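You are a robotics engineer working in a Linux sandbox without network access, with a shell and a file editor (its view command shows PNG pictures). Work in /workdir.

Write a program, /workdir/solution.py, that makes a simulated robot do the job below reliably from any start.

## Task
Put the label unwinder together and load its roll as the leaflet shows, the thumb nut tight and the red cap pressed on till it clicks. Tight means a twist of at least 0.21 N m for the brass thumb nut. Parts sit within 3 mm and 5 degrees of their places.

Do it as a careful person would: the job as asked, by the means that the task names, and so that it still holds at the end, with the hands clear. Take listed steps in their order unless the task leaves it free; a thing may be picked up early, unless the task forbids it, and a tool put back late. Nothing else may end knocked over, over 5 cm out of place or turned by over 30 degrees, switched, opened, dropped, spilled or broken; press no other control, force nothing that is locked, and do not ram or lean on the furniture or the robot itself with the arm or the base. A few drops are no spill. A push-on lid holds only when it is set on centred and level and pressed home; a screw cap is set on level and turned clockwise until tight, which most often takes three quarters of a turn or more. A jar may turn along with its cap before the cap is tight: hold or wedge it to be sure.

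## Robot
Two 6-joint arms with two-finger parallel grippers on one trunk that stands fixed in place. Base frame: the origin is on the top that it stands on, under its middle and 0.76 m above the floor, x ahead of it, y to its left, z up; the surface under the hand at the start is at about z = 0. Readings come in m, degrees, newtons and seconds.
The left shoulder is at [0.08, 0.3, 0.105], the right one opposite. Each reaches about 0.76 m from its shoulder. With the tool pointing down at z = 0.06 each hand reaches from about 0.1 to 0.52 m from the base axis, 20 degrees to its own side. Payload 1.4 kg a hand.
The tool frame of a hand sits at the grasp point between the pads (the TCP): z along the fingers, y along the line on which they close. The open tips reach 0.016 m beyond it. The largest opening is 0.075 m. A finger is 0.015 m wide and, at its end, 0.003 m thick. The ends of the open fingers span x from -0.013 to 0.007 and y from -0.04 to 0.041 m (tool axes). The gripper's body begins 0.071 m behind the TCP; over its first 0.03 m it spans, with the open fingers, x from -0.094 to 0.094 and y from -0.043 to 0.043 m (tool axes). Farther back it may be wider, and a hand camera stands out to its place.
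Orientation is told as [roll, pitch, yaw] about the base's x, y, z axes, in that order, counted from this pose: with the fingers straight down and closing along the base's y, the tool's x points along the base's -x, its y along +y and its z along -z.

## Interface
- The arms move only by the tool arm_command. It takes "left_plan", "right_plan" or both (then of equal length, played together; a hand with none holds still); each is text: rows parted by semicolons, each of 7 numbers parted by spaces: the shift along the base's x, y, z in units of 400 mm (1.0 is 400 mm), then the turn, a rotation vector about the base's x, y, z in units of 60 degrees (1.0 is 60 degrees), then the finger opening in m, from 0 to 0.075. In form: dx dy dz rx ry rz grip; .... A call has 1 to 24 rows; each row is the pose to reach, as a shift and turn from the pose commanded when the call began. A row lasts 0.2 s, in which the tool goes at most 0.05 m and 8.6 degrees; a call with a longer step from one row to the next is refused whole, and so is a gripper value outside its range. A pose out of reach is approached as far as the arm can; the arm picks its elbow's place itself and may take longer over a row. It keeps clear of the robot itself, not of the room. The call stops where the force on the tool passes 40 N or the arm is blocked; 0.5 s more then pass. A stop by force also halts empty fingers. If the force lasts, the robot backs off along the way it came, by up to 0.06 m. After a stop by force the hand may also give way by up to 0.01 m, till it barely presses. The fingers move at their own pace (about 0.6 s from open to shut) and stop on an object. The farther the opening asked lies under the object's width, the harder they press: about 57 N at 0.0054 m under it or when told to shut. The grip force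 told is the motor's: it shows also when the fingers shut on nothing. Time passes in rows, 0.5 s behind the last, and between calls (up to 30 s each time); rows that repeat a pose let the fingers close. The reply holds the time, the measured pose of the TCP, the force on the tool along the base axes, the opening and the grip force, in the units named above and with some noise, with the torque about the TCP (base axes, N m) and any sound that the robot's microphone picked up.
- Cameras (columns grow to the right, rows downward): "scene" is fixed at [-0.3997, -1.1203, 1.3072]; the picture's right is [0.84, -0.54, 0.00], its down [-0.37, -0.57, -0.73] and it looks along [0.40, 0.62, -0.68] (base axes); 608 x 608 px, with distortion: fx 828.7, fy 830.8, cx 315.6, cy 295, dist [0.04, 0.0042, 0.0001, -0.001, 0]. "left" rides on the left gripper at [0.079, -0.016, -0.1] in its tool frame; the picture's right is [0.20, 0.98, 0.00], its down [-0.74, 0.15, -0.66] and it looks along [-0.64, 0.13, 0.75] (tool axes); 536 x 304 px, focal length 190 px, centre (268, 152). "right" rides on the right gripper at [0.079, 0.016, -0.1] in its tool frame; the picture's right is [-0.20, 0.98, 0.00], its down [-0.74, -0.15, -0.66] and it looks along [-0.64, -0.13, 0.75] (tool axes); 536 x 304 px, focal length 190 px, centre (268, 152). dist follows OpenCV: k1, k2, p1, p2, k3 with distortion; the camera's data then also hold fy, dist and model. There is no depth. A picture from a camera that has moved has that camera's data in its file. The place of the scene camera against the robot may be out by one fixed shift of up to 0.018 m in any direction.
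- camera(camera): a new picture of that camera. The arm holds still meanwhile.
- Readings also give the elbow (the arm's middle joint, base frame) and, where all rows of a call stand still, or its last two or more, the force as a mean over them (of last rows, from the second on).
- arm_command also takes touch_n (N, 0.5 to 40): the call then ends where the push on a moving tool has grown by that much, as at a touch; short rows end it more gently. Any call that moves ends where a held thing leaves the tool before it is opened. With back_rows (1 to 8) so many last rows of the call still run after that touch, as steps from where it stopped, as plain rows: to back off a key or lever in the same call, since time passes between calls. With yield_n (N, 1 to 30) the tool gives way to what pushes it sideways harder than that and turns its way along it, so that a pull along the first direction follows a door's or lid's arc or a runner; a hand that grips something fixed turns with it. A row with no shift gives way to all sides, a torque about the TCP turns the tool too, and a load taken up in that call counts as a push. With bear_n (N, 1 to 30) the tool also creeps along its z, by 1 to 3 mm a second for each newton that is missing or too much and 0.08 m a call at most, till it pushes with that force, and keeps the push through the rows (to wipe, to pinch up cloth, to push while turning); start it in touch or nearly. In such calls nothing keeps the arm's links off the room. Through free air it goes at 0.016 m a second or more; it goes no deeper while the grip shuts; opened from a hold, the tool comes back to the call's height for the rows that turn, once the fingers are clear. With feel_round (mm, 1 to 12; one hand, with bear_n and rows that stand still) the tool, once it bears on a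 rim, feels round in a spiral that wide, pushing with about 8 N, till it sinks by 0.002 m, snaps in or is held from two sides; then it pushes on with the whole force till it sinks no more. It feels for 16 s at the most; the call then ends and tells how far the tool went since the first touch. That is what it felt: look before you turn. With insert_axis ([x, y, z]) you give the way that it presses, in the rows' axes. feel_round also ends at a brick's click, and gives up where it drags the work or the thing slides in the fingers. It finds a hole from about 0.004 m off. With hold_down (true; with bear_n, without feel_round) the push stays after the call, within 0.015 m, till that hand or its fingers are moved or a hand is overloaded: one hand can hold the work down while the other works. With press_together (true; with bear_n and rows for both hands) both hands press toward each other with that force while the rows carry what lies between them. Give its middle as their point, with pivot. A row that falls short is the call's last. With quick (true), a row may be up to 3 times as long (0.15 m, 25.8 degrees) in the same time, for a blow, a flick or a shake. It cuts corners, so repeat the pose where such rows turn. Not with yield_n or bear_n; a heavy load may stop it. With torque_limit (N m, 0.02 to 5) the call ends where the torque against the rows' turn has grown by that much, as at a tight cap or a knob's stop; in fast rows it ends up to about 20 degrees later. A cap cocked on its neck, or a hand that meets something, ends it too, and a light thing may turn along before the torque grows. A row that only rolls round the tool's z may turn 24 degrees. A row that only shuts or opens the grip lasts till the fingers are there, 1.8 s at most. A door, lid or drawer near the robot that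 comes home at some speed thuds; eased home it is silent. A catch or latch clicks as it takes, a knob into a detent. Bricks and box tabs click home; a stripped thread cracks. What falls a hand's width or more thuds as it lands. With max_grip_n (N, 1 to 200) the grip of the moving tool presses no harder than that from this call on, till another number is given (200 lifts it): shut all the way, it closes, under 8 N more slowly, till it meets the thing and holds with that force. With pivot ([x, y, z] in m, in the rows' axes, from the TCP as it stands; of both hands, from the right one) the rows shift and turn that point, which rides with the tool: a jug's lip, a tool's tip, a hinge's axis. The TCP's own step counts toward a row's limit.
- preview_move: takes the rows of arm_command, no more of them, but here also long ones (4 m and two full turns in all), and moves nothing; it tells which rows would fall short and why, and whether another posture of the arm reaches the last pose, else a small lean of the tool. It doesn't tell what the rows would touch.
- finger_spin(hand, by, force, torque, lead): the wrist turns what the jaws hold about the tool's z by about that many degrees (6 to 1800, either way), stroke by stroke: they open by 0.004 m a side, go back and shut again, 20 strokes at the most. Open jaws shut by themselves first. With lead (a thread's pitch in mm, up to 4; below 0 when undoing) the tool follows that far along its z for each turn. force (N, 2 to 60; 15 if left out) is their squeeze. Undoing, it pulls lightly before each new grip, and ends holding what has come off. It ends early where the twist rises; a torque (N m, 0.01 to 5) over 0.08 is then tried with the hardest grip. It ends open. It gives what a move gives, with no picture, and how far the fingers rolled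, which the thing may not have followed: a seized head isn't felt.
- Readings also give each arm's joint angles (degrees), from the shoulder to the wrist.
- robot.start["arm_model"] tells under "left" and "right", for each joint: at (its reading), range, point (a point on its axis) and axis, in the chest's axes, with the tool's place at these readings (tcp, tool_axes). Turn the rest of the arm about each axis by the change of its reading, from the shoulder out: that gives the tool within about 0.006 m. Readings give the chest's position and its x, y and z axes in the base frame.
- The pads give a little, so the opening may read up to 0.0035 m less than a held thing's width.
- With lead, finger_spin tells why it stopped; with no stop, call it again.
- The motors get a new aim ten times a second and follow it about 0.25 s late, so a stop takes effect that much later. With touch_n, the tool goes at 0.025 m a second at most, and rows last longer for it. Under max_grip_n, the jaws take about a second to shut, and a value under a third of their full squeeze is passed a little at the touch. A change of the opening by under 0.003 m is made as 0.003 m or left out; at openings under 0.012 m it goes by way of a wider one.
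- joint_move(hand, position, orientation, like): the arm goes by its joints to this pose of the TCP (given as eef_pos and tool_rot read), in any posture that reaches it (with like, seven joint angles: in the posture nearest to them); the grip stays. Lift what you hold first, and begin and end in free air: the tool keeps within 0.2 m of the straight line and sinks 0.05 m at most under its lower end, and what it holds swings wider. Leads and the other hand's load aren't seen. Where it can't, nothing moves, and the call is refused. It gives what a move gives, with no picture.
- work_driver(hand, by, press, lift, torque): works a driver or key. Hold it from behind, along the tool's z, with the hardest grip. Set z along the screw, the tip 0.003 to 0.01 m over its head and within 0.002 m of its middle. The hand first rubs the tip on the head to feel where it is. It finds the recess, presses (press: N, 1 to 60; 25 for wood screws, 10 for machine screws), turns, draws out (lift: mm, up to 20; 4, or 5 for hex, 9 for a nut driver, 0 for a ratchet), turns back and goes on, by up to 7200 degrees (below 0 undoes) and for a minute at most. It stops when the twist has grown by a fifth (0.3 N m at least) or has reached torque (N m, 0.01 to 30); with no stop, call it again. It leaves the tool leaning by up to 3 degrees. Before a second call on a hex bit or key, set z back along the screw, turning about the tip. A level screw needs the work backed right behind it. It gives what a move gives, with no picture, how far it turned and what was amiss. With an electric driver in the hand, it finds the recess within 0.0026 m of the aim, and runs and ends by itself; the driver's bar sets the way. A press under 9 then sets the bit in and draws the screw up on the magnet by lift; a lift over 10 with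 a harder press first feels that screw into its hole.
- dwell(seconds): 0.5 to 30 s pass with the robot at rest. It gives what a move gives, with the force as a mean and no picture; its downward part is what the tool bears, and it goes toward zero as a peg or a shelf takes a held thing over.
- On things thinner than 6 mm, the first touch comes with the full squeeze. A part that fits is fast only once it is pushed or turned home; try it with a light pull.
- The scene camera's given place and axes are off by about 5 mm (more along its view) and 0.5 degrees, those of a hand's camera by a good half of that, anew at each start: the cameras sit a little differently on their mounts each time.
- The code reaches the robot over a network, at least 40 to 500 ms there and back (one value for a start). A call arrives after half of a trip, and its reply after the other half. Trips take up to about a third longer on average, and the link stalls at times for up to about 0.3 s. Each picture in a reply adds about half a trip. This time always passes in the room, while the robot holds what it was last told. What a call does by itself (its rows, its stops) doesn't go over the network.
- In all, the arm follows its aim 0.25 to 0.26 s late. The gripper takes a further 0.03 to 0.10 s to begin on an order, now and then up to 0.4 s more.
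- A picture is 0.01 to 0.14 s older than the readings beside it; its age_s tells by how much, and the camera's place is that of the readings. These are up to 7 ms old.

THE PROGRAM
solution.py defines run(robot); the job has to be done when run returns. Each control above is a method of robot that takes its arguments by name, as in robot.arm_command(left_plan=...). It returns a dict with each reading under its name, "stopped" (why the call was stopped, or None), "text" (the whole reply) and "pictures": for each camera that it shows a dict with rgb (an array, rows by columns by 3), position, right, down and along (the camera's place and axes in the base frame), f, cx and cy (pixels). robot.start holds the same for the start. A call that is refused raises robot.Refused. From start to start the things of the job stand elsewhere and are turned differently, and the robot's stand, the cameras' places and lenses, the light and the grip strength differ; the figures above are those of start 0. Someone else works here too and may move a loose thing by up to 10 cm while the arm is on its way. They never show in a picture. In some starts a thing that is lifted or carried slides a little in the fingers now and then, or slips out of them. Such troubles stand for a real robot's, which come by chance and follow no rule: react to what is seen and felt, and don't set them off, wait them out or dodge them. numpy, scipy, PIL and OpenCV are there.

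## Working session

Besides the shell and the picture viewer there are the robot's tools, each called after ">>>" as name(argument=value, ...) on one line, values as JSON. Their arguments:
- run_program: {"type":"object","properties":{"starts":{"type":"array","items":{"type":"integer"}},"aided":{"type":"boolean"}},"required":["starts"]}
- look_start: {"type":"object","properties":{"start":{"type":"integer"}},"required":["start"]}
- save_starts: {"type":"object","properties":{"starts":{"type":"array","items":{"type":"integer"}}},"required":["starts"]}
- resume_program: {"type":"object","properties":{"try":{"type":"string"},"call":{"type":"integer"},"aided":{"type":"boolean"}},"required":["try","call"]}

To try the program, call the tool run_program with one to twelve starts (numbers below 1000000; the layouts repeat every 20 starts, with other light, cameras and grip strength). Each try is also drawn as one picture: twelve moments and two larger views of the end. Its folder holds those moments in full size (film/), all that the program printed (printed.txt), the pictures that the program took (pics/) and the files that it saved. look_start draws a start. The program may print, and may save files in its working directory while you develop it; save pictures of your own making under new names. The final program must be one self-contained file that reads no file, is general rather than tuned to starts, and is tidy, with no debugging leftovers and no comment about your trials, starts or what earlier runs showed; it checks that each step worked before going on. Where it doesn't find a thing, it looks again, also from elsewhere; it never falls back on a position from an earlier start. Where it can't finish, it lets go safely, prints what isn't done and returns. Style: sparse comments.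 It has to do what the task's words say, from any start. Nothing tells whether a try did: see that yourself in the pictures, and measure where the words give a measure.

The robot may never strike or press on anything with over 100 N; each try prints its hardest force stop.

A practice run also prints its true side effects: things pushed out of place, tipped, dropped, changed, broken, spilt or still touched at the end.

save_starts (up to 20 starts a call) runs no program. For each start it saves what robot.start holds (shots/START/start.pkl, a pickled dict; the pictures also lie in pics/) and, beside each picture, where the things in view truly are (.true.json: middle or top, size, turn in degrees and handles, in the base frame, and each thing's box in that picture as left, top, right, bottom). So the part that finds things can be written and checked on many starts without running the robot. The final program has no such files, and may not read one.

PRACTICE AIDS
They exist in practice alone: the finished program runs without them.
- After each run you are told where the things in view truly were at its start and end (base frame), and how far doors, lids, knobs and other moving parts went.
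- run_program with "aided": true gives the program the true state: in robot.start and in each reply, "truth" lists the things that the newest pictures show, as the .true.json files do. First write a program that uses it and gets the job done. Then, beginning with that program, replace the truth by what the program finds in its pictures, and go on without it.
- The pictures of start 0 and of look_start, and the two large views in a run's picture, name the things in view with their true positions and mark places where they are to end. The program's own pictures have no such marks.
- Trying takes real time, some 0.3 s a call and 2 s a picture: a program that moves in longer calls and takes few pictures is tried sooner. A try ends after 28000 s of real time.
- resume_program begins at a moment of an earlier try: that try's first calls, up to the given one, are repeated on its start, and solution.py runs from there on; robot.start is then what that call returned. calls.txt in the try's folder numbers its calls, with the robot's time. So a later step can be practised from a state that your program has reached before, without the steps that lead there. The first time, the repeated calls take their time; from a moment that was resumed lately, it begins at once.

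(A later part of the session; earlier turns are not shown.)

>>> run_program(starts=[1,3,8,10,14,17,15,19], aided=true)

```text
start 1: the program ran to its end; ended at 439 s after 268 calls; force stops 0; side effects: unwinder nut was dropped, not set down; picture: runs/022_start1/film.png
truly, at the start (base frame, m): unwinder base middle [0.215, -0.009, 0.053], turned -145.0 degrees; brake collar middle [0.288, -0.288, 0.01], turned -77.0 degrees; blue hub flange middle [0.31, 0.357, 0.017], turned -84.0 degrees; blank label roll middle [0.376, -0.272, 0.025], turned -77.0 degrees; orange top flange middle [0.437, 0.369, 0.013], turned -84.0 degrees; guide roller middle [0.401, -0.354, 0.029], turned -77.0 degrees; brass thumb nut middle [0.33, -0.36, 0.012], turned -77.0 degrees; red post cap middle [0.27, -0.359, 0.012], turned -77.0 degrees; flange tray middle [0.374, 0.363, 0.005], turned -84.0 degrees; unwinder parts tray middle [0.332, -0.324, 0.01], turned -77.0 degrees; status card middle [0.438, -0.535, 0.033], turned -90.0 degrees; done sign stand middle [0.499, -0.535, 0.026], turned -90.0 degrees; in-progress sign stand middle [0.299, -0.535, 0.026], turned -90.0 degrees; left end divider middle [0.495, 0.544, 0.045], turned -91.0 degrees; status card middle [0.652, 0.429, 0.033], turned -91.0 degrees; status card middle [0.238, -0.535, 0.033], turned -90.0 degrees
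truly, at the end (base frame, m):

start 3: the program ran to its end; ended at 562 s after 335 calls; force stops 0; side effects: unwinder nut was dropped, not set down; picture: runs/022_start3/film.png
truly, at the start (base frame, m): unwinder base middle [0.188, -0.141, 0.053], turned -14.0 degrees; brake collar middle [0.378, -0.515, 0.01], turned -83.0 degrees; blue hub flange middle [0.289, 0.188, 0.017], turned -84.0 degrees; blank label roll middle [0.468, -0.509, 0.025], turned -83.0 degrees; orange top flange middle [0.416, 0.202, 0.013], turned -84.0 degrees; guide roller middle [0.483, -0.593, 0.029], turned -83.0 degrees; brass thumb nut middle [0.412, -0.591, 0.012], turned -83.0 degrees; red post cap middle [0.353, -0.583, 0.012], turned -83.0 degrees; left end divider middle [0.495, 0.344, 0.045], turned -91.0 degrees; flange tray middle [0.353, 0.195, 0.005], turned -84.0 degrees; status card middle [0.238, -0.735, 0.033], turned -90.0 degrees; unwinder parts tray middle [0.418, -0.555, 0.01], turned -83.0 degrees; in-progress sign stand middle [0.299, -0.735, 0.026], turned -90.0 degrees; status card middle [0.652, 0.229, 0.033], turned -91.0 degrees; tall carton middle [0.367, 0.595, 0.143], turned -97.0 degrees; pending sign stand middle [0.713, 0.228, 0.026], turned -91.0 degrees
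truly, at the end (base frame, m): unwinder base middle [0.188, -0.141, 0.053], turned -14.0 degrees; blue hub flange middle [0.289, 0.188, 0.017], turned -84.0 degrees; blank label roll middle [0.467, -0.51, 0.025], turned -83.0 degrees; orange top flange middle [0.416, 0.202, 0.013], turned -84.0 degrees; guide roller middle [0.309, -0.279, 0.011], turned 98.0 degrees; red post cap middle [0.268, -0.185, 0.022], turned 102.0 degrees; label unwinder leaflet middle [0.498, -0.199, 0.133], turned -96.0 degrees; flange tray middle [0.353, 0.195, 0.005], turned -84.0 degrees; left end divider middle [0.495, 0.344, 0.045], turned -91.0 degrees; unwinder parts tray middle [0.418, -0.557, 0.01], turned -82.0 degrees; tall carton middle [0.367, 0.595, 0.143], turned -97.0 degrees; status card middle [0.652, 0.229, 0.033], turned -91.0 degrees

start 8: the program ran to its end; ended at 475 s after 274 calls; force stops 0; side effects: none; picture: runs/022_start8/film.png
truly, at the start (base frame, m): unwinder base middle [0.209, 0.046, 0.053], turned 121.0 degrees; brake collar middle [0.303, -0.308, 0.01], turned -82.0 degrees; blue hub flange middle [0.295, 0.372, 0.017], turned -99.0 degrees; blank label roll middle [0.393, -0.299, 0.025], turned -82.0 degrees; orange top flange middle [0.421, 0.351, 0.013], turned -99.0 degrees; guide roller middle [0.41, -0.383, 0.029], turned -82.0 degrees; brass thumb nut middle [0.339, -0.383, 0.012], turned -82.0 degrees; red post cap middle [0.28, -0.377, 0.012], turned -82.0 degrees; flange tray middle [0.358, 0.362, 0.005], turned -99.0 degrees; unwinder parts tray middle [0.344, -0.347, 0.01], turned -82.0 degrees; status card middle [0.438, -0.535, 0.033], turned -90.0 degrees; done sign stand middle [0.499, -0.535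, 0.026], turned -90.0 degrees; in-progress sign stand middle [0.299, -0.535, 0.026], turned -90.0 degrees; left end divider middle [0.495, 0.544, 0.045], turned -91.0 degrees; status card middle [0.652, 0.429, 0.033], turned -91.0 degrees; status card middle [0.238, -0.535, 0.033], turned -90.0 degrees
truly, at the end (base frame, m): unwinder base middle [0.171, -0.003, 0.053], turned 120.0 degrees; brake collar middle [0.24, -0.097, 0.006], turned -7.0 degrees; blue hub flange middle [0.295, 0.372, 0.017], turned -99.0 degrees; blank label roll middle [0.393, -0.299, 0.025], turned -82.0 degrees; orange top flange middle [0.421, 0.351, 0.013], turned -99.0 degrees; guide roller middle [0.38, -0.053, 0.011], turned -33.0 degrees; red post cap middle [0.21, -0.106, 0.008], turned -27.0 degrees; label unwinder leaflet middle [0.547, 0.014, 0.133], turned -102.0 degrees; flange tray middle [0.358, 0.362, 0.005], turned -99.0 degrees; unwinder parts tray middle [0.344, -0.347, 0.01], turned -82.0 degrees; left end divider middle [0.495, 0.544, 0.045], turned -91.0 degrees; lane sorter base middle [0.201, 0.015, -0.297], turned -90.0 degrees

start 10: the program ran to its end; ended at 370 s after 233 calls; force stops 0; side effects: none; picture: runs/022_start10/film.png
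truly, at the start (base frame, m): unwinder base middle [0.252, -0.131, 0.053], turned -160.0 degrees; brake collar middle [0.313, -0.488, 0.01], turned -99.0 degrees; blue hub flange middle [0.246, 0.133, 0.017], turned -87.0 degrees; blank label roll middle [0.401, -0.507, 0.025], turned -99.0 degrees; orange top flange middle [0.374, 0.14, 0.013], turned -87.0 degrees; guide roller middle [0.393, -0.592, 0.029], turned -99.0 degrees; brass thumb nut middle [0.325, -0.571, 0.012], turned -99.0 degrees; red post cap middle [0.27, -0.548, 0.012], turned -99.0 degrees; left end divider middle [0.495, 0.344, 0.045], turned -91.0 degrees; unwinder parts tray middle [0.341, -0.538, 0.01], turned -99.0 degrees; flange tray middle [0.31, 0.137, 0.005], turned -87.0 degrees; status card middle [0.238, -0.735, 0.033], turned -90.0 degrees; in-progress sign stand middle [0.299, -0.735, 0.026], turned -90.0 degrees; status card middle [0.652, 0.229, 0.033], turned -91.0 degrees; tall carton middle [0.367, 0.595, 0.143], turned -97.0 degrees; pending sign stand middle [0.713, 0.228, 0.026], turned -91.0 degrees
truly, at the end (base frame, m):

start 14: the program ran to its end; ended at 441 s after 261 calls; force stops 1, the hardest at 40 N; side effects: none; picture: runs/022_start14/film.png
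truly, at the start (base frame, m): unwinder base middle [0.2, -0.008, 0.053], turned 177.0 degrees; brake collar middle [0.316, -0.306, 0.01], turned -69.0 degrees; blue hub flange middle [0.285, 0.386, 0.017], turned -89.0 degrees; blank label roll middle [0.402, -0.279, 0.025], turned -69.0 degrees; orange top flange middle [0.413, 0.388, 0.013], turned -89.0 degrees; guide roller middle [0.437, -0.357, 0.029], turned -69.0 degrees; brass thumb nut middle [0.368, -0.372, 0.012], turned -69.0 degrees; red post cap middle [0.308, -0.379, 0.012], turned -69.0 degrees; unwinder parts tray middle [0.365, -0.336, 0.01], turned -69.0 degrees; flange tray middle [0.349, 0.387, 0.005], turned -89.0 degrees; label unwinder leaflet middle [0.528, 0.033, 0.133], turned -74.0 degrees; status card middle [0.438, -0.535, 0.033], turned -90.0 degrees; done sign stand middle [0.499, -0.535, 0.026], turned -90.0 degrees; in-progress sign stand middle [0.299, -0.535, 0.026], turned -90.0 degrees; spare lane divider middle [0.515, -0.625, 0.045], turned -90.0 degrees; status card middle [0.638, -0.535, 0.033], turned -90.0 degrees
truly, at the end (base frame, m):

start 17: the program ran to its end; ended at 569 s after 320 calls; force stops 0; side effects: unwinder nut was dropped, not set down; picture: runs/022_start17/film.png
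truly, at the start (base frame, m): unwinder base middle [0.284, -0.059, 0.053], turned 91.0 degrees; brake collar middle [0.433, -0.367, 0.01], turned -89.0 degrees; blue hub flange middle [0.268, 0.277, 0.017], turned -93.0 degrees; blank label roll middle [0.523, -0.371, 0.025], turned -89.0 degrees; orange top flange middle [0.396, 0.27, 0.013], turned -93.0 degrees; guide roller middle [0.529, -0.456, 0.029], turned -89.0 degrees; brass thumb nut middle [0.459, -0.447, 0.012], turned -89.0 degrees; red post cap middle [0.401, -0.433, 0.012], turned -89.0 degrees; flange tray middle [0.332, 0.273, 0.005], turned -93.0 degrees; unwinder parts tray middle [0.469, -0.412, 0.01], turned -89.0 degrees; left end divider middle [0.495, 0.444, 0.045], turned -91.0 degrees; label unwinder leaflet middle [0.497, -0.068, 0.133], turned -80.0 degrees; status card middle [0.652, 0.329, 0.033], turned -91.0 degrees; pending sign stand middle [0.713, 0.328, 0.026], turned -91.0 degrees; status card middle [0.438, -0.635, 0.033], turned -90.0 degrees; done sign stand middle [0.499, -0.635, 0.026], turned -90.0 degrees
truly, at the end (base frame, m): unwinder base middle [0.284, -0.059, 0.053], turned 91.0 degrees; brake collar middle [0.293, -0.176, 0.006], turned -45.0 degrees; blue hub flange middle [0.268, 0.277, 0.017], turned -93.0 degrees; orange top flange middle [0.396, 0.27, 0.013], turned -93.0 degrees; guide roller middle [0.277, -0.071, 0.025], turned -36.0 degrees; brass thumb nut middle [0.401, -0.16, 0.008], turned -124.0 degrees; red post cap middle [0.322, -0.201, 0.009], turned -71.0 degrees; flange tray middle [0.332, 0.273, 0.005], turned -93.0 degrees; label unwinder leaflet middle [0.522, -0.066, 0.133], turned -76.0 degrees; left end divider middle [0.495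, 0.444, 0.045], turned -91.0 degrees; unwinder parts tray middle [0.468, -0.412, 0.01], turned -90.0 degrees; tall carton middle [0.367, 0.695, 0.143], turned -97.0 degrees; status card middle [0.652, 0.329, 0.033], turned -91.0 degrees

start 15: the program ran to its end; ended at 482 s after 275 calls; force stops 0; side effects: unwinder nut was dropped, not set down; picture: runs/022_start15/film.png
truly, at the start (base frame, m): unwinder base middle [0.205, -0.145, 0.053], turned -63.0 degrees; brake collar middle [0.258, -0.427, 0.01], turned -88.0 degrees; blue hub flange middle [0.259, 0.218, 0.017], turned -90.0 degrees; blank label roll middle [0.348, -0.429, 0.025], turned -88.0 degrees; orange top flange middle [0.387, 0.217, 0.013], turned -90.0 degrees; guide roller middle [0.356, -0.514, 0.029], turned -88.0 degrees; brass thumb nut middle [0.286, -0.506, 0.012], turned -88.0 degrees; red post cap middle [0.228, -0.493, 0.012], turned -88.0 degrees; left end divider middle [0.445, 0.394, 0.045], turned -91.0 degrees; unwinder parts tray middle [0.295, -0.471, 0.01], turned -88.0 degrees; flange tray middle [0.323, 0.218, 0.005], turned -90.0 degrees; status card middle [0.188, -0.685, 0.033], turned -90.0 degrees; in-progress sign stand middle [0.249, -0.685, 0.026], turned -90.0 degrees; status card middle [0.602, 0.279, 0.033], turned -91.0 degrees; status card middle [0.388, -0.685, 0.033], turned -90.0 degrees; pending sign stand middle [0.663, 0.278, 0.026], turned -91.0 degrees
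truly, at the end (base frame, m): unwinder base middle [0.205, -0.145, 0.053], turned -63.0 degrees; brake collar middle [0.29, -0.244, 0.006], turned -37.0 degrees; blue hub flange middle [0.259, 0.218, 0.017], turned -90.0 degrees; blank label roll middle [0.348, -0.43, 0.025], turned -88.0 degrees; orange top flange middle [0.387, 0.217, 0.013], turned -90.0 degrees; guide roller middle [0.292, -0.294, 0.011], turned -84.0 degrees; red post cap middle [0.355, -0.193, 0.009], turned 143.0 degrees; unwinder parts tray middle [0.294, -0.471, 0.01], turned -89.0 degrees; flange tray middle [0.323, 0.218, 0.005], turned -90.0 degrees; label unwinder leaflet middle [0.492, -0.107, 0.133], turned -86.0 degrees; left end divider middle [0.445, 0.394, 0.045], turned -91.0 degrees; tall carton middle [0.317, 0.645, 0.143], turned -97.0 degrees; status card middle [0.602, 0.279, 0.033], turned -91.0 degrees; in-progress sign stand middle [0.249, -0.685, 0.026], turned -90.0 degrees; status card middle [0.388, -0.685, 0.033], turned -90.0 degrees; status card middle [0.188, -0.685, 0.033], turned -90.0 degrees

start 19: the program ran to its end; ended at 395 s after 221 calls; force stops 0; side effects: none; picture: runs/022_start19/film.png
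truly, at the start (base frame, m): unwinder base middle [0.211, -0.051, 0.053], turned 38.0 degrees; brake collar middle [0.224, -0.345, 0.01], turned -89.0 degrees; blue hub flange middle [0.241, 0.334, 0.017], turned -105.0 degrees; blank label roll middle [0.314, -0.348, 0.025], turned -89.0 degrees; orange top flange middle [0.365, 0.3, 0.013], turned -105.0 degrees; guide roller middle [0.321, -0.432, 0.029], turned -89.0 degrees; brass thumb nut middle [0.251, -0.424, 0.012], turned -89.0 degrees; red post cap middle [0.192, -0.41, 0.012], turned -89.0 degrees; unwinder parts tray middle [0.26, -0.389, 0.01], turned -89.0 degrees; flange tray middle [0.303, 0.317, 0.005], turned -105.0 degrees; in-progress sign stand middle [0.249, -0.585, 0.026], turned -90.0 degrees; status card middle [0.188, -0.585, 0.033], turned -90.0 degrees; status card middle [0.388, -0.585, 0.033], turned -90.0 degrees; done sign stand middle [0.449, -0.585, 0.026], turned -90.0 degrees; left end divider middle [0.445, 0.494, 0.045], turned -91.0 degrees; status card middle [0.602, 0.379, 0.033], turned -91.0 degrees
truly, at the end (base frame, m): unwinder base middle [0.211, -0.05, 0.053], turned 38.0 degrees; brake collar middle [0.255, -0.113, 0.006], turned 1.0 degrees; blue hub flange middle [0.241, 0.334, 0.017], turned -105.0 degrees; blank label roll middle [0.314, -0.348, 0.025], turned -89.0 degrees; orange top flange middle [0.365, 0.3, 0.013], turned -105.0 degrees; guide roller middle [0.259, -0.222, 0.011], turned 107.0 degrees; brass thumb nut middle [0.348, -0.202, 0.008], turned -106.0 degrees; red post cap middle [0.389, 0.014, 0.008], turned -154.0 degrees; unwinder parts tray middle [0.26, -0.389, 0.01], turned -89.0 degrees; flange tray middle [0.303, 0.317, 0.005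], turned -105.0 degrees; label unwinder leaflet middle [0.526, -0.067, 0.133], turned -95.0 degrees; left end divider middle [0.445, 0.494, 0.045], turned -91.0 degrees; in-progress sign stand middle [0.249, -0.585, 0.026], turned -90.0 degrees; status card middle [0.188, -0.585, 0.033], turned -90.0 degrees; status card middle [0.388, -0.585, 0.033], turned -90.0 degrees; status card middle [0.602, 0.379, 0.033], turned -91.0 degrees
```

```bash
cd /workdir/dev && ls && wc -l *.py | tail -50 && cat mk.sh && cat a_core.py
```

```text
a_core.py
b_vision.py
ba.py
brief.sh
c_find.py
d_hand.py
dimfit.py
e1.py
e2.py
e3.py
e4.py
e_job.py
ed.py
exp_lib.py
f_run.py
kin.py
mk.sh
mont.py
off.py
old
prev1.pkl
prev2.pkl
reach.py
reach2.py
replay.py
rs.py
sn.py
snaps
sum.sh
t1.py
t10.py
t11.py
t12.py
t13.py
t14.py
t15.py
t16.py
t17.py
t18.py
t2.py
t20.py
t21.py
t22.py
t23.py
t3.py
t4.py
t5.py
t6.py
t7.py
t8.py
t9.py
vis.py
x0.py
x1.py
x10.py
x2.py
x3.py
x4.py
x5.py
x6.py
x7.py
x8.py
x9.py
z_dev.py
    39 e3.py
    20 e4.py
   239 e_job.py
    10 ed.py
    37 exp_lib.py
   507 f_run.py
    40 kin.py
     9 mont.py
    30 off.py
    18 reach.py
    12 reach2.py
    23 replay.py
    30 rs.py
    16 sn.py
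    17 t1.py
    26 t10.py
    38 t11.py
    16 t12.py
    13 t13.py
    18 t14.py
    17 t15.py
    25 t16.py
    12 t17.py
    11 t18.py
    53 t2.py
    21 t20.py
    13 t21.py
    15 t22.py
    18 t23.py
    17 t3.py
    18 t4.py
     6 t5.py
    16 t6.py
    34 t7.py
    20 t8.py
    36 t9.py
    18 vis.py
     4 x0.py
     9 x1.py
    55 x10.py
    40 x2.py
    23 x3.py
    25 x4.py
    16 x5.py
    28 x6.py
     8 x7.py
    15 x8.py
    57 x9.py
    99 z_dev.py
  2876 total
#!/bin/bash
cd /workdir/dev && cat a_core.py b_vision.py c_find.py d_hand.py e_job.py f_run.py z_dev.py "$@" > ../solution.py && python3 -m py_compile ../solution.py && rm -rf ../__pycache__
"""Assembles the label unwinder: collar, blue flange, roll, orange flange, thumb nut, roller, cap.

The arms' readings are off by degrees, so every hand picture feeds one filter that tracks the joint
errors, the camera mounts and the places of all things from their edges.
"""
from collections import namedtuple
from contextlib import suppress
from itertools import islice

import cv2
import numpy as np
from scipy.ndimage import gaussian_filter1d
from scipy.spatial import ConvexHull
from scipy.spatial.transform import Rotation

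MM = 0.001
DEG = np.pi / 180
UP = np.array([0.0, 0.0, 1.0])
JOINTS = [0, 1, 3, 4, 5, 6]

PLATE_HALF = np.array([0.1, 0.06])
PLATE_TOP = 0.014
TRAY_FLOOR = 0.004
SPINDLE = np.array([-0.035, 0.0, 0.107])
POST = np.array([0.0688, -0.0204, 0.087])
FOOT_TOP = 0.026


class Setback(Exception):
    """A step that did not work."""


def rot(vector):
    return cv2.Rodrigues(np.asarray(vector, float))[0]


def rotvec(matrix):
    return Rotation.from_matrix(matrix).as_rotvec()


def frame(position=(0, 0, 0), axes=None):
    pose = np.eye(4)
    pose[:3, 3] = position
    if axes is not None:
        pose[:3, :3] = axes
    return pose


def inverse(pose):
    return frame(-pose[:3, 3] @ pose[:3, :3], pose[:3, :3].T)


def apply(pose, points):
    return np.asarray(points) @ pose[:3, :3].T + pose[:3, 3]


def about(point, vector):
    axes = rot(vector)
    return frame(point - axes @ point, axes)


def unit(vectors):
    return vectors / (np.linalg.norm(vectors, axis=-1, keepdims=True) + 1e-12)


def heading(angle):
    return np.array([np.cos(angle), np.sin(angle), 0.0])


def wrap(angle):
    return (angle + np.pi) % (2 * np.pi) - np.pi


def tool_axes(yaw, lean=0.0, roll=0.0):
    """Fingers down, their tips leaning towards the heading yaw."""
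    return rot(UP * yaw) @ rot([0, -lean, 0]) @ rot([roll, 0, 0]) @ np.diag([-1.0, 1.0, -1.0])


class Belief:
    """One Gaussian over all that is estimated."""

    def __init__(self):
        self.mean = np.zeros(0)
        self.cov = np.zeros((0, 0))

    def add(self, sigma, mean=0.0):
        old, new = len(self.mean), len(sigma)
        self.mean = np.pad(self.mean, (0, new))
        self.cov = np.pad(self.cov, (0, new))
        index = np.arange(old, old + new)
        self.reset(index, mean, sigma)
        return index

    def reset(self, index, mean, sigma):
        self.mean[index] = mean
        self.cov[index, :] = 0
        self.cov[:, index] = 0
        self.cov[index, index] = np.square(sigma)

    def loosen(self, index, sigma):
        self.cov[index, index] += np.square(sigma)

    def fade(self, index, keep, sigma):
        self.mean[index] *= keep
        self.cov[index, :] *= keep[:, None]
        self.cov[:, index] *= keep
        self.loosen(index, sigma * np.sqrt(1 - keep ** 2))

    def sigma(self, index):
        return np.sqrt(self.cov[index, index])


class Chain:
    """The arm's nominal kinematics."""

    def __init__(self, start, side):
        model = start["arm_model"][side]
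        chest = frame(start["chest position"], np.array(start["chest axes"], float).T)
        self.zero = np.array(model["at"])[JOINTS] * DEG
        self.limits = np.array(model["range"])[JOINTS] * DEG
        self.points = apply(chest, np.array(model["point"])[JOINTS])
        self.axes = unit(np.array(model["axis"])[JOINTS] @ chest[:3, :3].T)
        self.tool = chest @ frame(model["tcp"], rot(rotvec(np.array(model["tool_axes"]).T)))
        self.root = self.points[0] * [1, 1, 0]

    def forward(self, angles):
        pose, points, axes = np.eye(4), [], []
        for point, axis, change in zip(self.points, self.axes, angles - self.zero):
            points.append(apply(pose, point))
            axes.append(pose[:3, :3] @ axis)
            pose = pose @ about(point, axis * change)
        return pose @ self.tool, np.array(points), np.array(axes)

    def polar(self, position):
        offset = position[:2] - self.root[:2]
        return np.hypot(*offset), np.arctan2(offset[1], offset[0])

    def solve(self, goal, margin=3 * DEG):
        """Joint angles for the pose, and whether they reach it with that margin to the joints' limits."""
        bearing = self.polar(goal[:3, 3])[1]
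        yaw = np.arctan2(-goal[0, 1], goal[1, 1])
        angles = np.array([bearing * self.axes[0, 2], 0.3, 1.4, 1.3, np.pi / 2, wrap(yaw - bearing) * self.axes[5, 2]])
        low, high = self.limits[:, 0] + margin, self.limits[:, 1] - margin
        low[2] = 20 * DEG
        for _ in range(10):
            pose, points, axes = self.forward(angles)
            error = np.r_[goal[:3, 3] - pose[:3, 3], rotvec(goal[:3, :3] @ pose[:3, :3].T)]
            if np.abs(error).max() < 5e-4:
                return angles, True
            jacobian = np.vstack([np.cross(axes, pose[:3, 3] - points).T, axes.T])
            step = np.linalg.solve(jacobian.T @ jacobian + 1e-6 * np.eye(6), jacobian.T @ error)
            angles = np.clip(angles + step / max(1.0, np.abs(step).max() / 0.5), low, high)
        return angles, False


class Posture:
    """A read tool pose with the joint axes about which its errors act."""

    def __init__(self, chain, angles, read):
        self.angles, self.read = angles, read
        _, self.points, self.axes = chain.forward(angles)
        weight_at = apply(read, [-0.04, 0, -0.12])
        self.levers = np.sum(self.axes * np.cross(weight_at - self.points, -UP), axis=1)


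class ArmErrors:
    """The arm's stand, joint offsets, sag under gravity and play, and the camera's mount."""

    PLAY = np.array([0.1, 0.06, 0.05, 0.06, 0.06, 0.1]) * DEG

    def __init__(self, belief, side):
        self.belief = belief
        sign = 1.0 if side == "right" else -1.0
        along = [-0.6431, -0.133 * sign, 0.7542]
        right = [-0.2026 * sign, 0.9793, 0.0]
        axes = rot(rotvec(np.array([right, np.cross(along, right), along]).T))
        self.nominal_mount = frame([0.0786 + 0.0004 * sign, 0.0162 * sign, -0.1004], axes)
        self.offset = belief.add(np.array([0.4, 0.6, 0.5, 2.2, 1.5, 2.0]) * DEG,
                                 np.array([0, 0.4, 0, 0.5, 0, 0]) * DEG)
        self.sag = belief.add(np.array([0, 1, 1, 5, 3, 0]) * DEG, np.array([0, 0.6, 0.3, 2, 0, 0]) * DEG)
        self.play = belief.add(self.PLAY)
        self.mount = belief.add([1.6 * MM] * 3 + [0.3 * DEG] * 3)
        self.stand = belief.add([15 * MM, 5 * MM, 2 * MM, 0.3 * DEG, 0.3 * DEG], [0, 0, 0, 0, -0.5 * DEG])
        self.index = np.r_[self.offset, self.sag, self.play, self.mount, self.stand]
        self.last_angles = None

    def moved_to(self, angles):
        if self.last_angles is not None:
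            keep = 0.9 * np.exp(-np.abs(angles - self.last_angles) / (10 * DEG))
            self.belief.fade(self.play, keep, self.PLAY)
        self.last_angles = angles

    def tool(self, posture, x):
        pose = frame(x[self.stand[:3]]) @ about(posture.points[0], np.r_[x[self.stand[3:]], 0])
        errors = x[self.offset] + x[self.play] + x[self.sag] * posture.levers
        for point, axis, error in zip(posture.points, posture.axes, errors):
            pose = pose @ about(point, axis * error)
        return pose @ posture.read

    def camera(self, x):
        """The camera in the tool frame."""
        shift, turn = x[self.mount[:3]], x[self.mount[3:]]
        return frame(self.nominal_mount[:3, 3] + shift, rot(turn) @ self.nominal_mount[:3, :3])
```

```bash
cd /workdir/dev && cat b_vision.py
```

```text
class Outline:
    """Points on a thing's edges. Polarity 1 is brighter inside, -1 darker inside, 0 either."""

    def __init__(self):
        self.pieces = []

    def add(self, points, tangents, polarity=0, bias=0.2):
        count = len(points)
        self.pieces.append((points, unit(np.broadcast_to(tangents, (count, 3))), np.full(count, polarity),
                            np.full(count, bias), np.full(count, len(self.pieces))))

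    def line(self, start, end, step=2 * MM, **kind):
        start, end = np.asarray(start, float), np.asarray(end, float)
        count = max(2, int(np.linalg.norm(end - start) / step))
        self.add(start + np.outer((np.arange(count) + 0.5) / count, end - start), end - start, **kind)

    def arc(self, centre, radius, middle=0.0, half=np.pi, **kind):
        count = int(np.clip(2 * half * radius / (1.5 * MM), 10, 72))
        angles = middle + half * (2 * (np.arange(count) + 0.5) / count - 1)
        radial = np.c_[np.cos(angles), np.sin(angles), np.zeros(count)]
        self.add(centre + radius * radial, np.cross(UP, radial), **kind)

    def cylinder(self, radius, low, high, eye):
        facing = np.arctan2(eye[1], eye[0])
        half = np.arccos(min(1.0, radius / max(np.hypot(*eye[:2]), 1e-6)))
        near_end, far_end = (high * UP, low * UP) if eye[2] > low else (low * UP, high * UP)
        side_shows = high - low > 5 * MM or (high - low) * np.hypot(*unit(eye)[:2]) > 2.7 * MM
        if abs(unit(eye - near_end)[2]) > 0.15 and not low < eye[2] < high:
            self.arc(near_end, radius, facing + np.pi, np.pi - half)
        if half > 0.3:
            self.arc(near_end, radius, facing, half, bias=0.4 if side_shows else 0.8)
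        if half > 0.3 and side_shows:
            self.arc(far_end, radius, facing, half, bias=0.4)
            margin = min(2 * MM, (high - low) / 4)
            for sign in (1, -1):
                side = radius * heading(facing + sign * half)
                self.line(side + (low + margin) * UP, side + (high - margin) * UP, bias=0.3)

    def arrays(self):
        return [np.concatenate(column) for column in zip(*self.pieces)]


class Thing:
    """A rigid thing that lies in the room, sits on another thing or is held by a hand."""

    centre = np.zeros(3)

    def __init__(self, belief, name):
        self.belief, self.name = belief, name
        self.index = belief.add(np.zeros(6))
        self.parent, self.anchor = None, None
        self.lost, self.only_seen_from, self.seen_by = True, None, set()

    def put(self, anchor, shift, tilt=0.0, spin=0.0, parent=None):
        self.parent, self.anchor = parent, anchor
        self.lost, self.only_seen_from, self.seen_by = False, None, set()
        variances = np.square([np.broadcast_to(shift, 3), [tilt, tilt, spin]]) @ np.square(anchor[:3, :3])
        self.belief.reset(self.index, 0.0, np.sqrt(variances).ravel())

    def lose(self, place):
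        self.put(frame(place * [1, 1, 0]), 0.0)
        self.lost = True

    def local(self, x):
        return self.anchor @ frame(x[self.index[:3]], rot(x[self.index[3:]]))

    def pose(self, x=None):
        x = self.belief.mean if x is None else x
        return self.local(x) if self.parent is None else self.parent.pose(x) @ self.local(x)

    def position(self):
        return self.pose()[:3, 3]

    def middle(self):
        return apply(self.pose(), self.centre)

    def confirmed(self, hand=None):
        return not self.lost and (hand.side in self.seen_by if hand else bool(self.seen_by))

    def variables(self):
        return np.r_[self.index, self.parent.index] if isinstance(self.parent, Thing) else self.index


class Part(Thing):
    """Coaxial cylinders (radius, bottom, top), the widest first, with the origin in the middle of the underside."""

    def __init__(self, belief, name, sections, bore, tint, seat, gripped=0, blind=False):
        super().__init__(belief, name)
        self.tint, self.seat, self.bore, self.blind = tint, seat, bore * MM, blind
        self.sections = np.array(sections) * MM
        self.solids = [(np.zeros(2), *section) for section in self.sections]
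        self.radius, self.height = self.sections[0, 0], self.sections[:, 2].max()
        self.centre, self.reversible = self.height / 2 * UP, len(sections) == 1
        self.width, self.grip_bottom = 2 * self.sections[gripped, 0], self.sections[gripped, 1] if gripped else 0.0
        self.home, self.taken_from, self.may_have_fallen = None, None, False

    def attitudes(self, step):
        """The ways in which it can rest, upright first."""
        upside_down = [] if self.reversible else [rot([np.pi, 0, 0])]
        yaws = np.arange(0, np.pi if self.reversible else 2 * np.pi, step)
        return [np.eye(3)] + upside_down + [rot(UP * yaw) @ rot([0, np.pi / 2, 0]) for yaw in yaws]

    def resting(self, place, axes):
        """Its pose with these axes when its middle is over the place and its lowest point level with it."""
        rise, sections = axes[2, 2], self.sections
        lowest = (sections[:, 1:] * rise - sections[:, :1] * np.sqrt(max(0.0, 1 - rise ** 2))).min()
        return frame(place - axes @ self.centre * [1, 1, 0] - lowest * UP, axes)

    def upright(self):
        return self.pose()[2, 2] > 0.7

    def looks_right(self, colour, bleached=False):
        """Whether the colours' ratios of red and of blue to green fit the part, perhaps bleached by glare."""
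        ratios = np.log((colour[..., [0, 2]] + 5) / (colour[..., [1]] + 5))
        low, high = np.array(self.tint).T
        if bleached:
            low, high = np.minimum(low, -0.1), np.maximum(high, 0.1)
        return ((ratios > low) & (ratios < high)).all(axis=-1)

    def outline(self, eye):
        outline = Outline()
        for section in self.sections:
            outline.cylinder(*section, eye)
        steepness = unit(eye - self.centre)[2]
        if steepness < -0.35 or (steepness > 0.35 and not self.blind):
            outline.arc(self.height * (steepness > 0) * UP, self.bore, polarity=-1, bias=0.4)
        return outline


class Base(Thing):
    solids = [(SPINDLE[:2], 3.8 * MM, PLATE_TOP, SPINDLE[2]),
              (POST[:2], 8 * MM, PLATE_TOP, FOOT_TOP),
              (POST[:2], 2.8 * MM, FOOT_TOP, POST[2])]
    corners = np.c_[PLATE_HALF * [[-1, -1], [1, -1], [1, 1], [-1, 1]], np.full(4, PLATE_TOP)]

    def outline(self, eye):
        outline = Outline()
        for start, end in zip(self.corners, np.roll(self.corners, -1, axis=0)):
            side_shows = (eye - start) @ np.cross(end - start, UP) > 0
            outline.line(start, end, step=3 * MM, polarity=1, bias=0.4 if side_shows else 0.12)
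        return outline

    def at(self, peg, height):
        return apply(self.pose(), np.r_[peg[:2], height])

    def distance(self, points):
        """How far the points lie outside the plate."""
        outside = np.abs(apply(inverse(self.pose()), points)[..., :2]) - PLATE_HALF
        return np.linalg.norm(np.maximum(outside, 0), axis=-1)


FINGER = np.array([[x, y, z] for x, z, thick in [(-7, 12, 2), (5, 12, 2), (8, 5, 3), (-15, 1, 3), (9, -25, 9),
                                                 (10, -66, 25), (-62, -66, 25)] for y in (0, thick)]) * MM
FINGER_FACES = ConvexHull(FINGER).equations


def behind_cylinder(points, eye, axis, radius, low, high):
    """Whether the sight lines from the points to the eye pass through an upright cylinder."""
    ray = eye - points
    rise = np.where(np.abs(ray[:, 2]) < 1e-9, 1e-9, ray[:, 2])
    ends = np.sort(np.c_[low - points[:, 2], high - points[:, 2]] / rise[:, None], axis=1)
    first, last = np.maximum(ends[:, 0], 0), np.minimum(ends[:, 1], 1)
    offset = points[:, :2] - axis
    nearest = np.clip(-np.sum(offset * ray[:, :2], axis=1) / np.sum(ray[:, :2] ** 2, axis=1), first, last)
    return (first < last) & (np.linalg.norm(offset + nearest[:, None] * ray[:, :2], axis=1) < radius)


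def behind_fingers(points, eye, opening, margin):
    """The same for the two fingers, in the tool frame."""
    hidden = np.zeros(len(points), bool)
    for sign in (1, -1):
        start, end = (np.atleast_2d(p) * [1, sign, 1] - [0, opening / 2, 0] for p in (points, eye))
        out_start, out_end = (p @ FINGER_FACES[:, :3].T + FINGER_FACES[:, 3] - margin for p in (start, end))
        cross = out_start / (out_start - out_end + 1e-12)
        enter = np.where(out_start > 0, np.where(out_end > 0, 2, cross), 0).max(axis=1)
        leave = np.where(out_end > 0, cross, 1).min(axis=1)
        hidden |= enter < leave
    return hidden


class Shot:
    """A hand camera's picture with the readings that go with it."""

    BODY_ROW = 228

    def __init__(self, picture, hand):
        self.hand, self.opening = hand, hand.opening
        self.rgb = np.asarray(picture["rgb"], np.float32)
        self.focal, self.centre = picture["f"], np.array([picture["cx"], picture["cy"]], float)
        axes = rot(rotvec(np.array([picture[key] for key in ("right", "down", "along")]).T))
        read = frame(picture["position"], axes) @ inverse(hand.errors.nominal_mount)
        self.posture = Posture(hand.chain, hand.angles, read)

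    def camera(self, x):
        return self.hand.errors.tool(self.posture, x) @ self.hand.errors.camera(x)

    def view(self, thing, x):
        """The thing's pose in the camera's frame."""
        if thing.parent is self.hand:
            return inverse(self.hand.errors.camera(x)) @ thing.local(x)
        return inverse(self.camera(x)) @ thing.pose(x)

    def pixels(self, points):
        return points[..., :2] / np.maximum(points[..., 2:], 1e-3) * self.focal + self.centre

    def sample(self, pixels, image=None):
        grid = (pixels - 0.5).astype(np.float32)
        return cv2.remap(self.rgb if image is None else image, grid[..., 0], grid[..., 1], cv2.INTER_LINEAR,
                         borderMode=cv2.BORDER_REPLICATE)

    def clear(self, points, x, margin=2 * MM):
        """Whether points in the camera's frame are in the picture and not behind the hand."""
        pixels = self.pixels(points)
        inside = (points[:, 2] > 0.02) & (pixels > 2.5).all(axis=1) & (pixels[:, 0] < self.rgb.shape[1] - 2.5)
        mount = self.hand.errors.camera(x)
        return inside & (pixels[:, 1] < self.BODY_ROW) & ~behind_fingers(
            apply(mount, points), mount[:3, 3], self.opening, margin)

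    def find_edges(self, pixels, normals, polarity, reach):
        """Offsets along the normals to the likeliest edges, and their strengths."""
        step = 0.5
        along = np.arange(-np.ceil(reach) - 2, np.ceil(reach) + 2.1, step)
        grid = pixels[:, None] + along[:, None] * normals[:, None]
        sideways = normals[:, None, ::-1] * [-1, 1]
        profile = sum(self.sample(grid + k * sideways) for k in (-1, 0, 1)) / 3
        slope = gaussian_filter1d(profile, 1.3, axis=1, order=1, mode="nearest") / step
        strength = np.where(polarity[:, None] == 0, np.sqrt(np.mean(slope ** 2, axis=2)),
                            -polarity[:, None] * slope.mean(axis=2))
        middle = strength[:, 1:-1]
        peak = (middle >= strength[:, :-2]) & (middle > strength[:, 2:]) & (np.abs(along[1:-1]) <= reach + 0.5)
        rating = np.where(peak, middle * np.exp(-(along[1:-1] / reach) ** 2), 0)
        rows, best = np.arange(len(pixels)), rating.argmax(axis=1) + 1
        before, top, after = (strength[rows, best + k] for k in (-1, 0, 1))
        offset = along[best] + step * np.clip((before - after) / (2 * (before - 2 * top + after) - 1e-9), -1, 1)
        return offset, np.where(rating.max(axis=1) > 0, top, 0)


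class Trace:
    """A thing's visible edge points in one picture and where the picture has them."""

    def __init__(self, shot, thing, others, x, reach):
        self.shot, self.thing = shot, thing
        view = shot.view(thing, x)
        columns = thing.outline(inverse(view)[:3, 3]).arrays()
        points = apply(view, columns[0])
        seen = shot.clear(points, x, -0.7 * MM if thing.parent is shot.hand else 2 * MM)
        for other in others:
            to_other = inverse(shot.view(other, x))
            grow = -0.3 * MM if thing in (other, other.parent) else 1.2 * MM
            for axis, radius, low, high in other.solids:
                seen &= ~behind_cylinder(apply(to_other, points), to_other[:3, 3], axis, radius + grow,
                                         low + 0.2 * MM, high - 0.2 * MM)
        self.share = seen.mean()
        self.points, tangents, polarity, self.bias, self.group = (column[seen] for column in columns)
        pixels = shot.pixels(points[seen])
        direction = unit(shot.pixels(apply(view, self.points + tangents * 1e-4)) - pixels)
        self.normals = direction[:, ::-1] * [-1, 1]
        offset, self.strength = (shot.find_edges(pixels, self.normals, polarity, reach) if seen.any()
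                                 else np.zeros((2, 0)))
        self.found = pixels + offset[:, None] * self.normals

    def misses(self, x):
        pixels = self.shot.pixels(apply(self.shot.view(self.thing, x), self.points))
        return np.sum((self.found - pixels) * self.normals, axis=1)

    def support(self, x):
        """The share of the visible points that lie on an edge."""
        good = (np.abs(self.misses(x)) < 0.9) & (self.strength > 2)
        return good.mean() if len(good) >= 12 else 0.0

    def normal_equations(self, x, index, reach):
        misses = self.misses(x)
        jacobian = np.zeros((len(misses), len(index)))
        for column, variable in enumerate(index):
            nudged = x.copy()
            nudged[variable] += 1e-6
            jacobian[:, column] = (misses - self.misses(nudged)) / 1e-6
        variance = 0.3 ** 2 + (2.5 / np.maximum(self.strength, 0.1)) ** 2 + (reach / 8) ** 2
        weight = (self.strength > 1.5) / variance / (1 + (misses / max(0.6, reach / 3)) ** 2)
        table = np.c_[jacobian, misses]
        moments = table.T @ (table * weight[:, None])
        for group in np.unique(self.group):
            # All points of one edge share an unknown bias, which is taken out here.
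            rows = self.group == group
            total = weight[rows] @ table[rows]
            moments -= np.outer(total, total) / (weight[rows].sum() + 1 / self.bias[rows][0] ** 2)
        return moments[:-1, :-1], moments[:-1, -1]


class Fit:
    """The update of the belief that fits a thing's outline to a picture."""

    def __init__(self, belief, shot, thing, others, reach, guess=None):
        self.belief = belief
        index = np.r_[shot.hand.errors.index, thing.variables()]
        prior, x = belief.cov[np.ix_(index, index)], belief.mean if guess is None else guess
        reaches = [reach]
        while reaches[-1] > 1.6:
            reaches.append(max(1.5, reaches[-1] * 0.65))
        for reach in reaches + [1.5]:
            self.trace = Trace(shot, thing, others, x, reach)
            for _ in range(2):
                information, pull = self.trace.normal_equations(x, index, reach)
                pull = pull + information @ (x - belief.mean)[index]
                shrink = np.linalg.inv(np.eye(len(index)) + information @ prior)
                x = belief.mean + belief.cov[:, index] @ shrink @ pull
        self.x = x
        self.cov = belief.cov - belief.cov[:, index] @ shrink @ information @ belief.cov[index]
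        self.surprise = float(np.sqrt(max(0.0, (shrink @ pull) @ prior @ (shrink @ pull))))
        self.support, self.share = self.trace.support(x), self.trace.share

    def accept(self):
        self.belief.mean, self.belief.cov = self.x.copy(), (self.cov + self.cov.T) / 2
```

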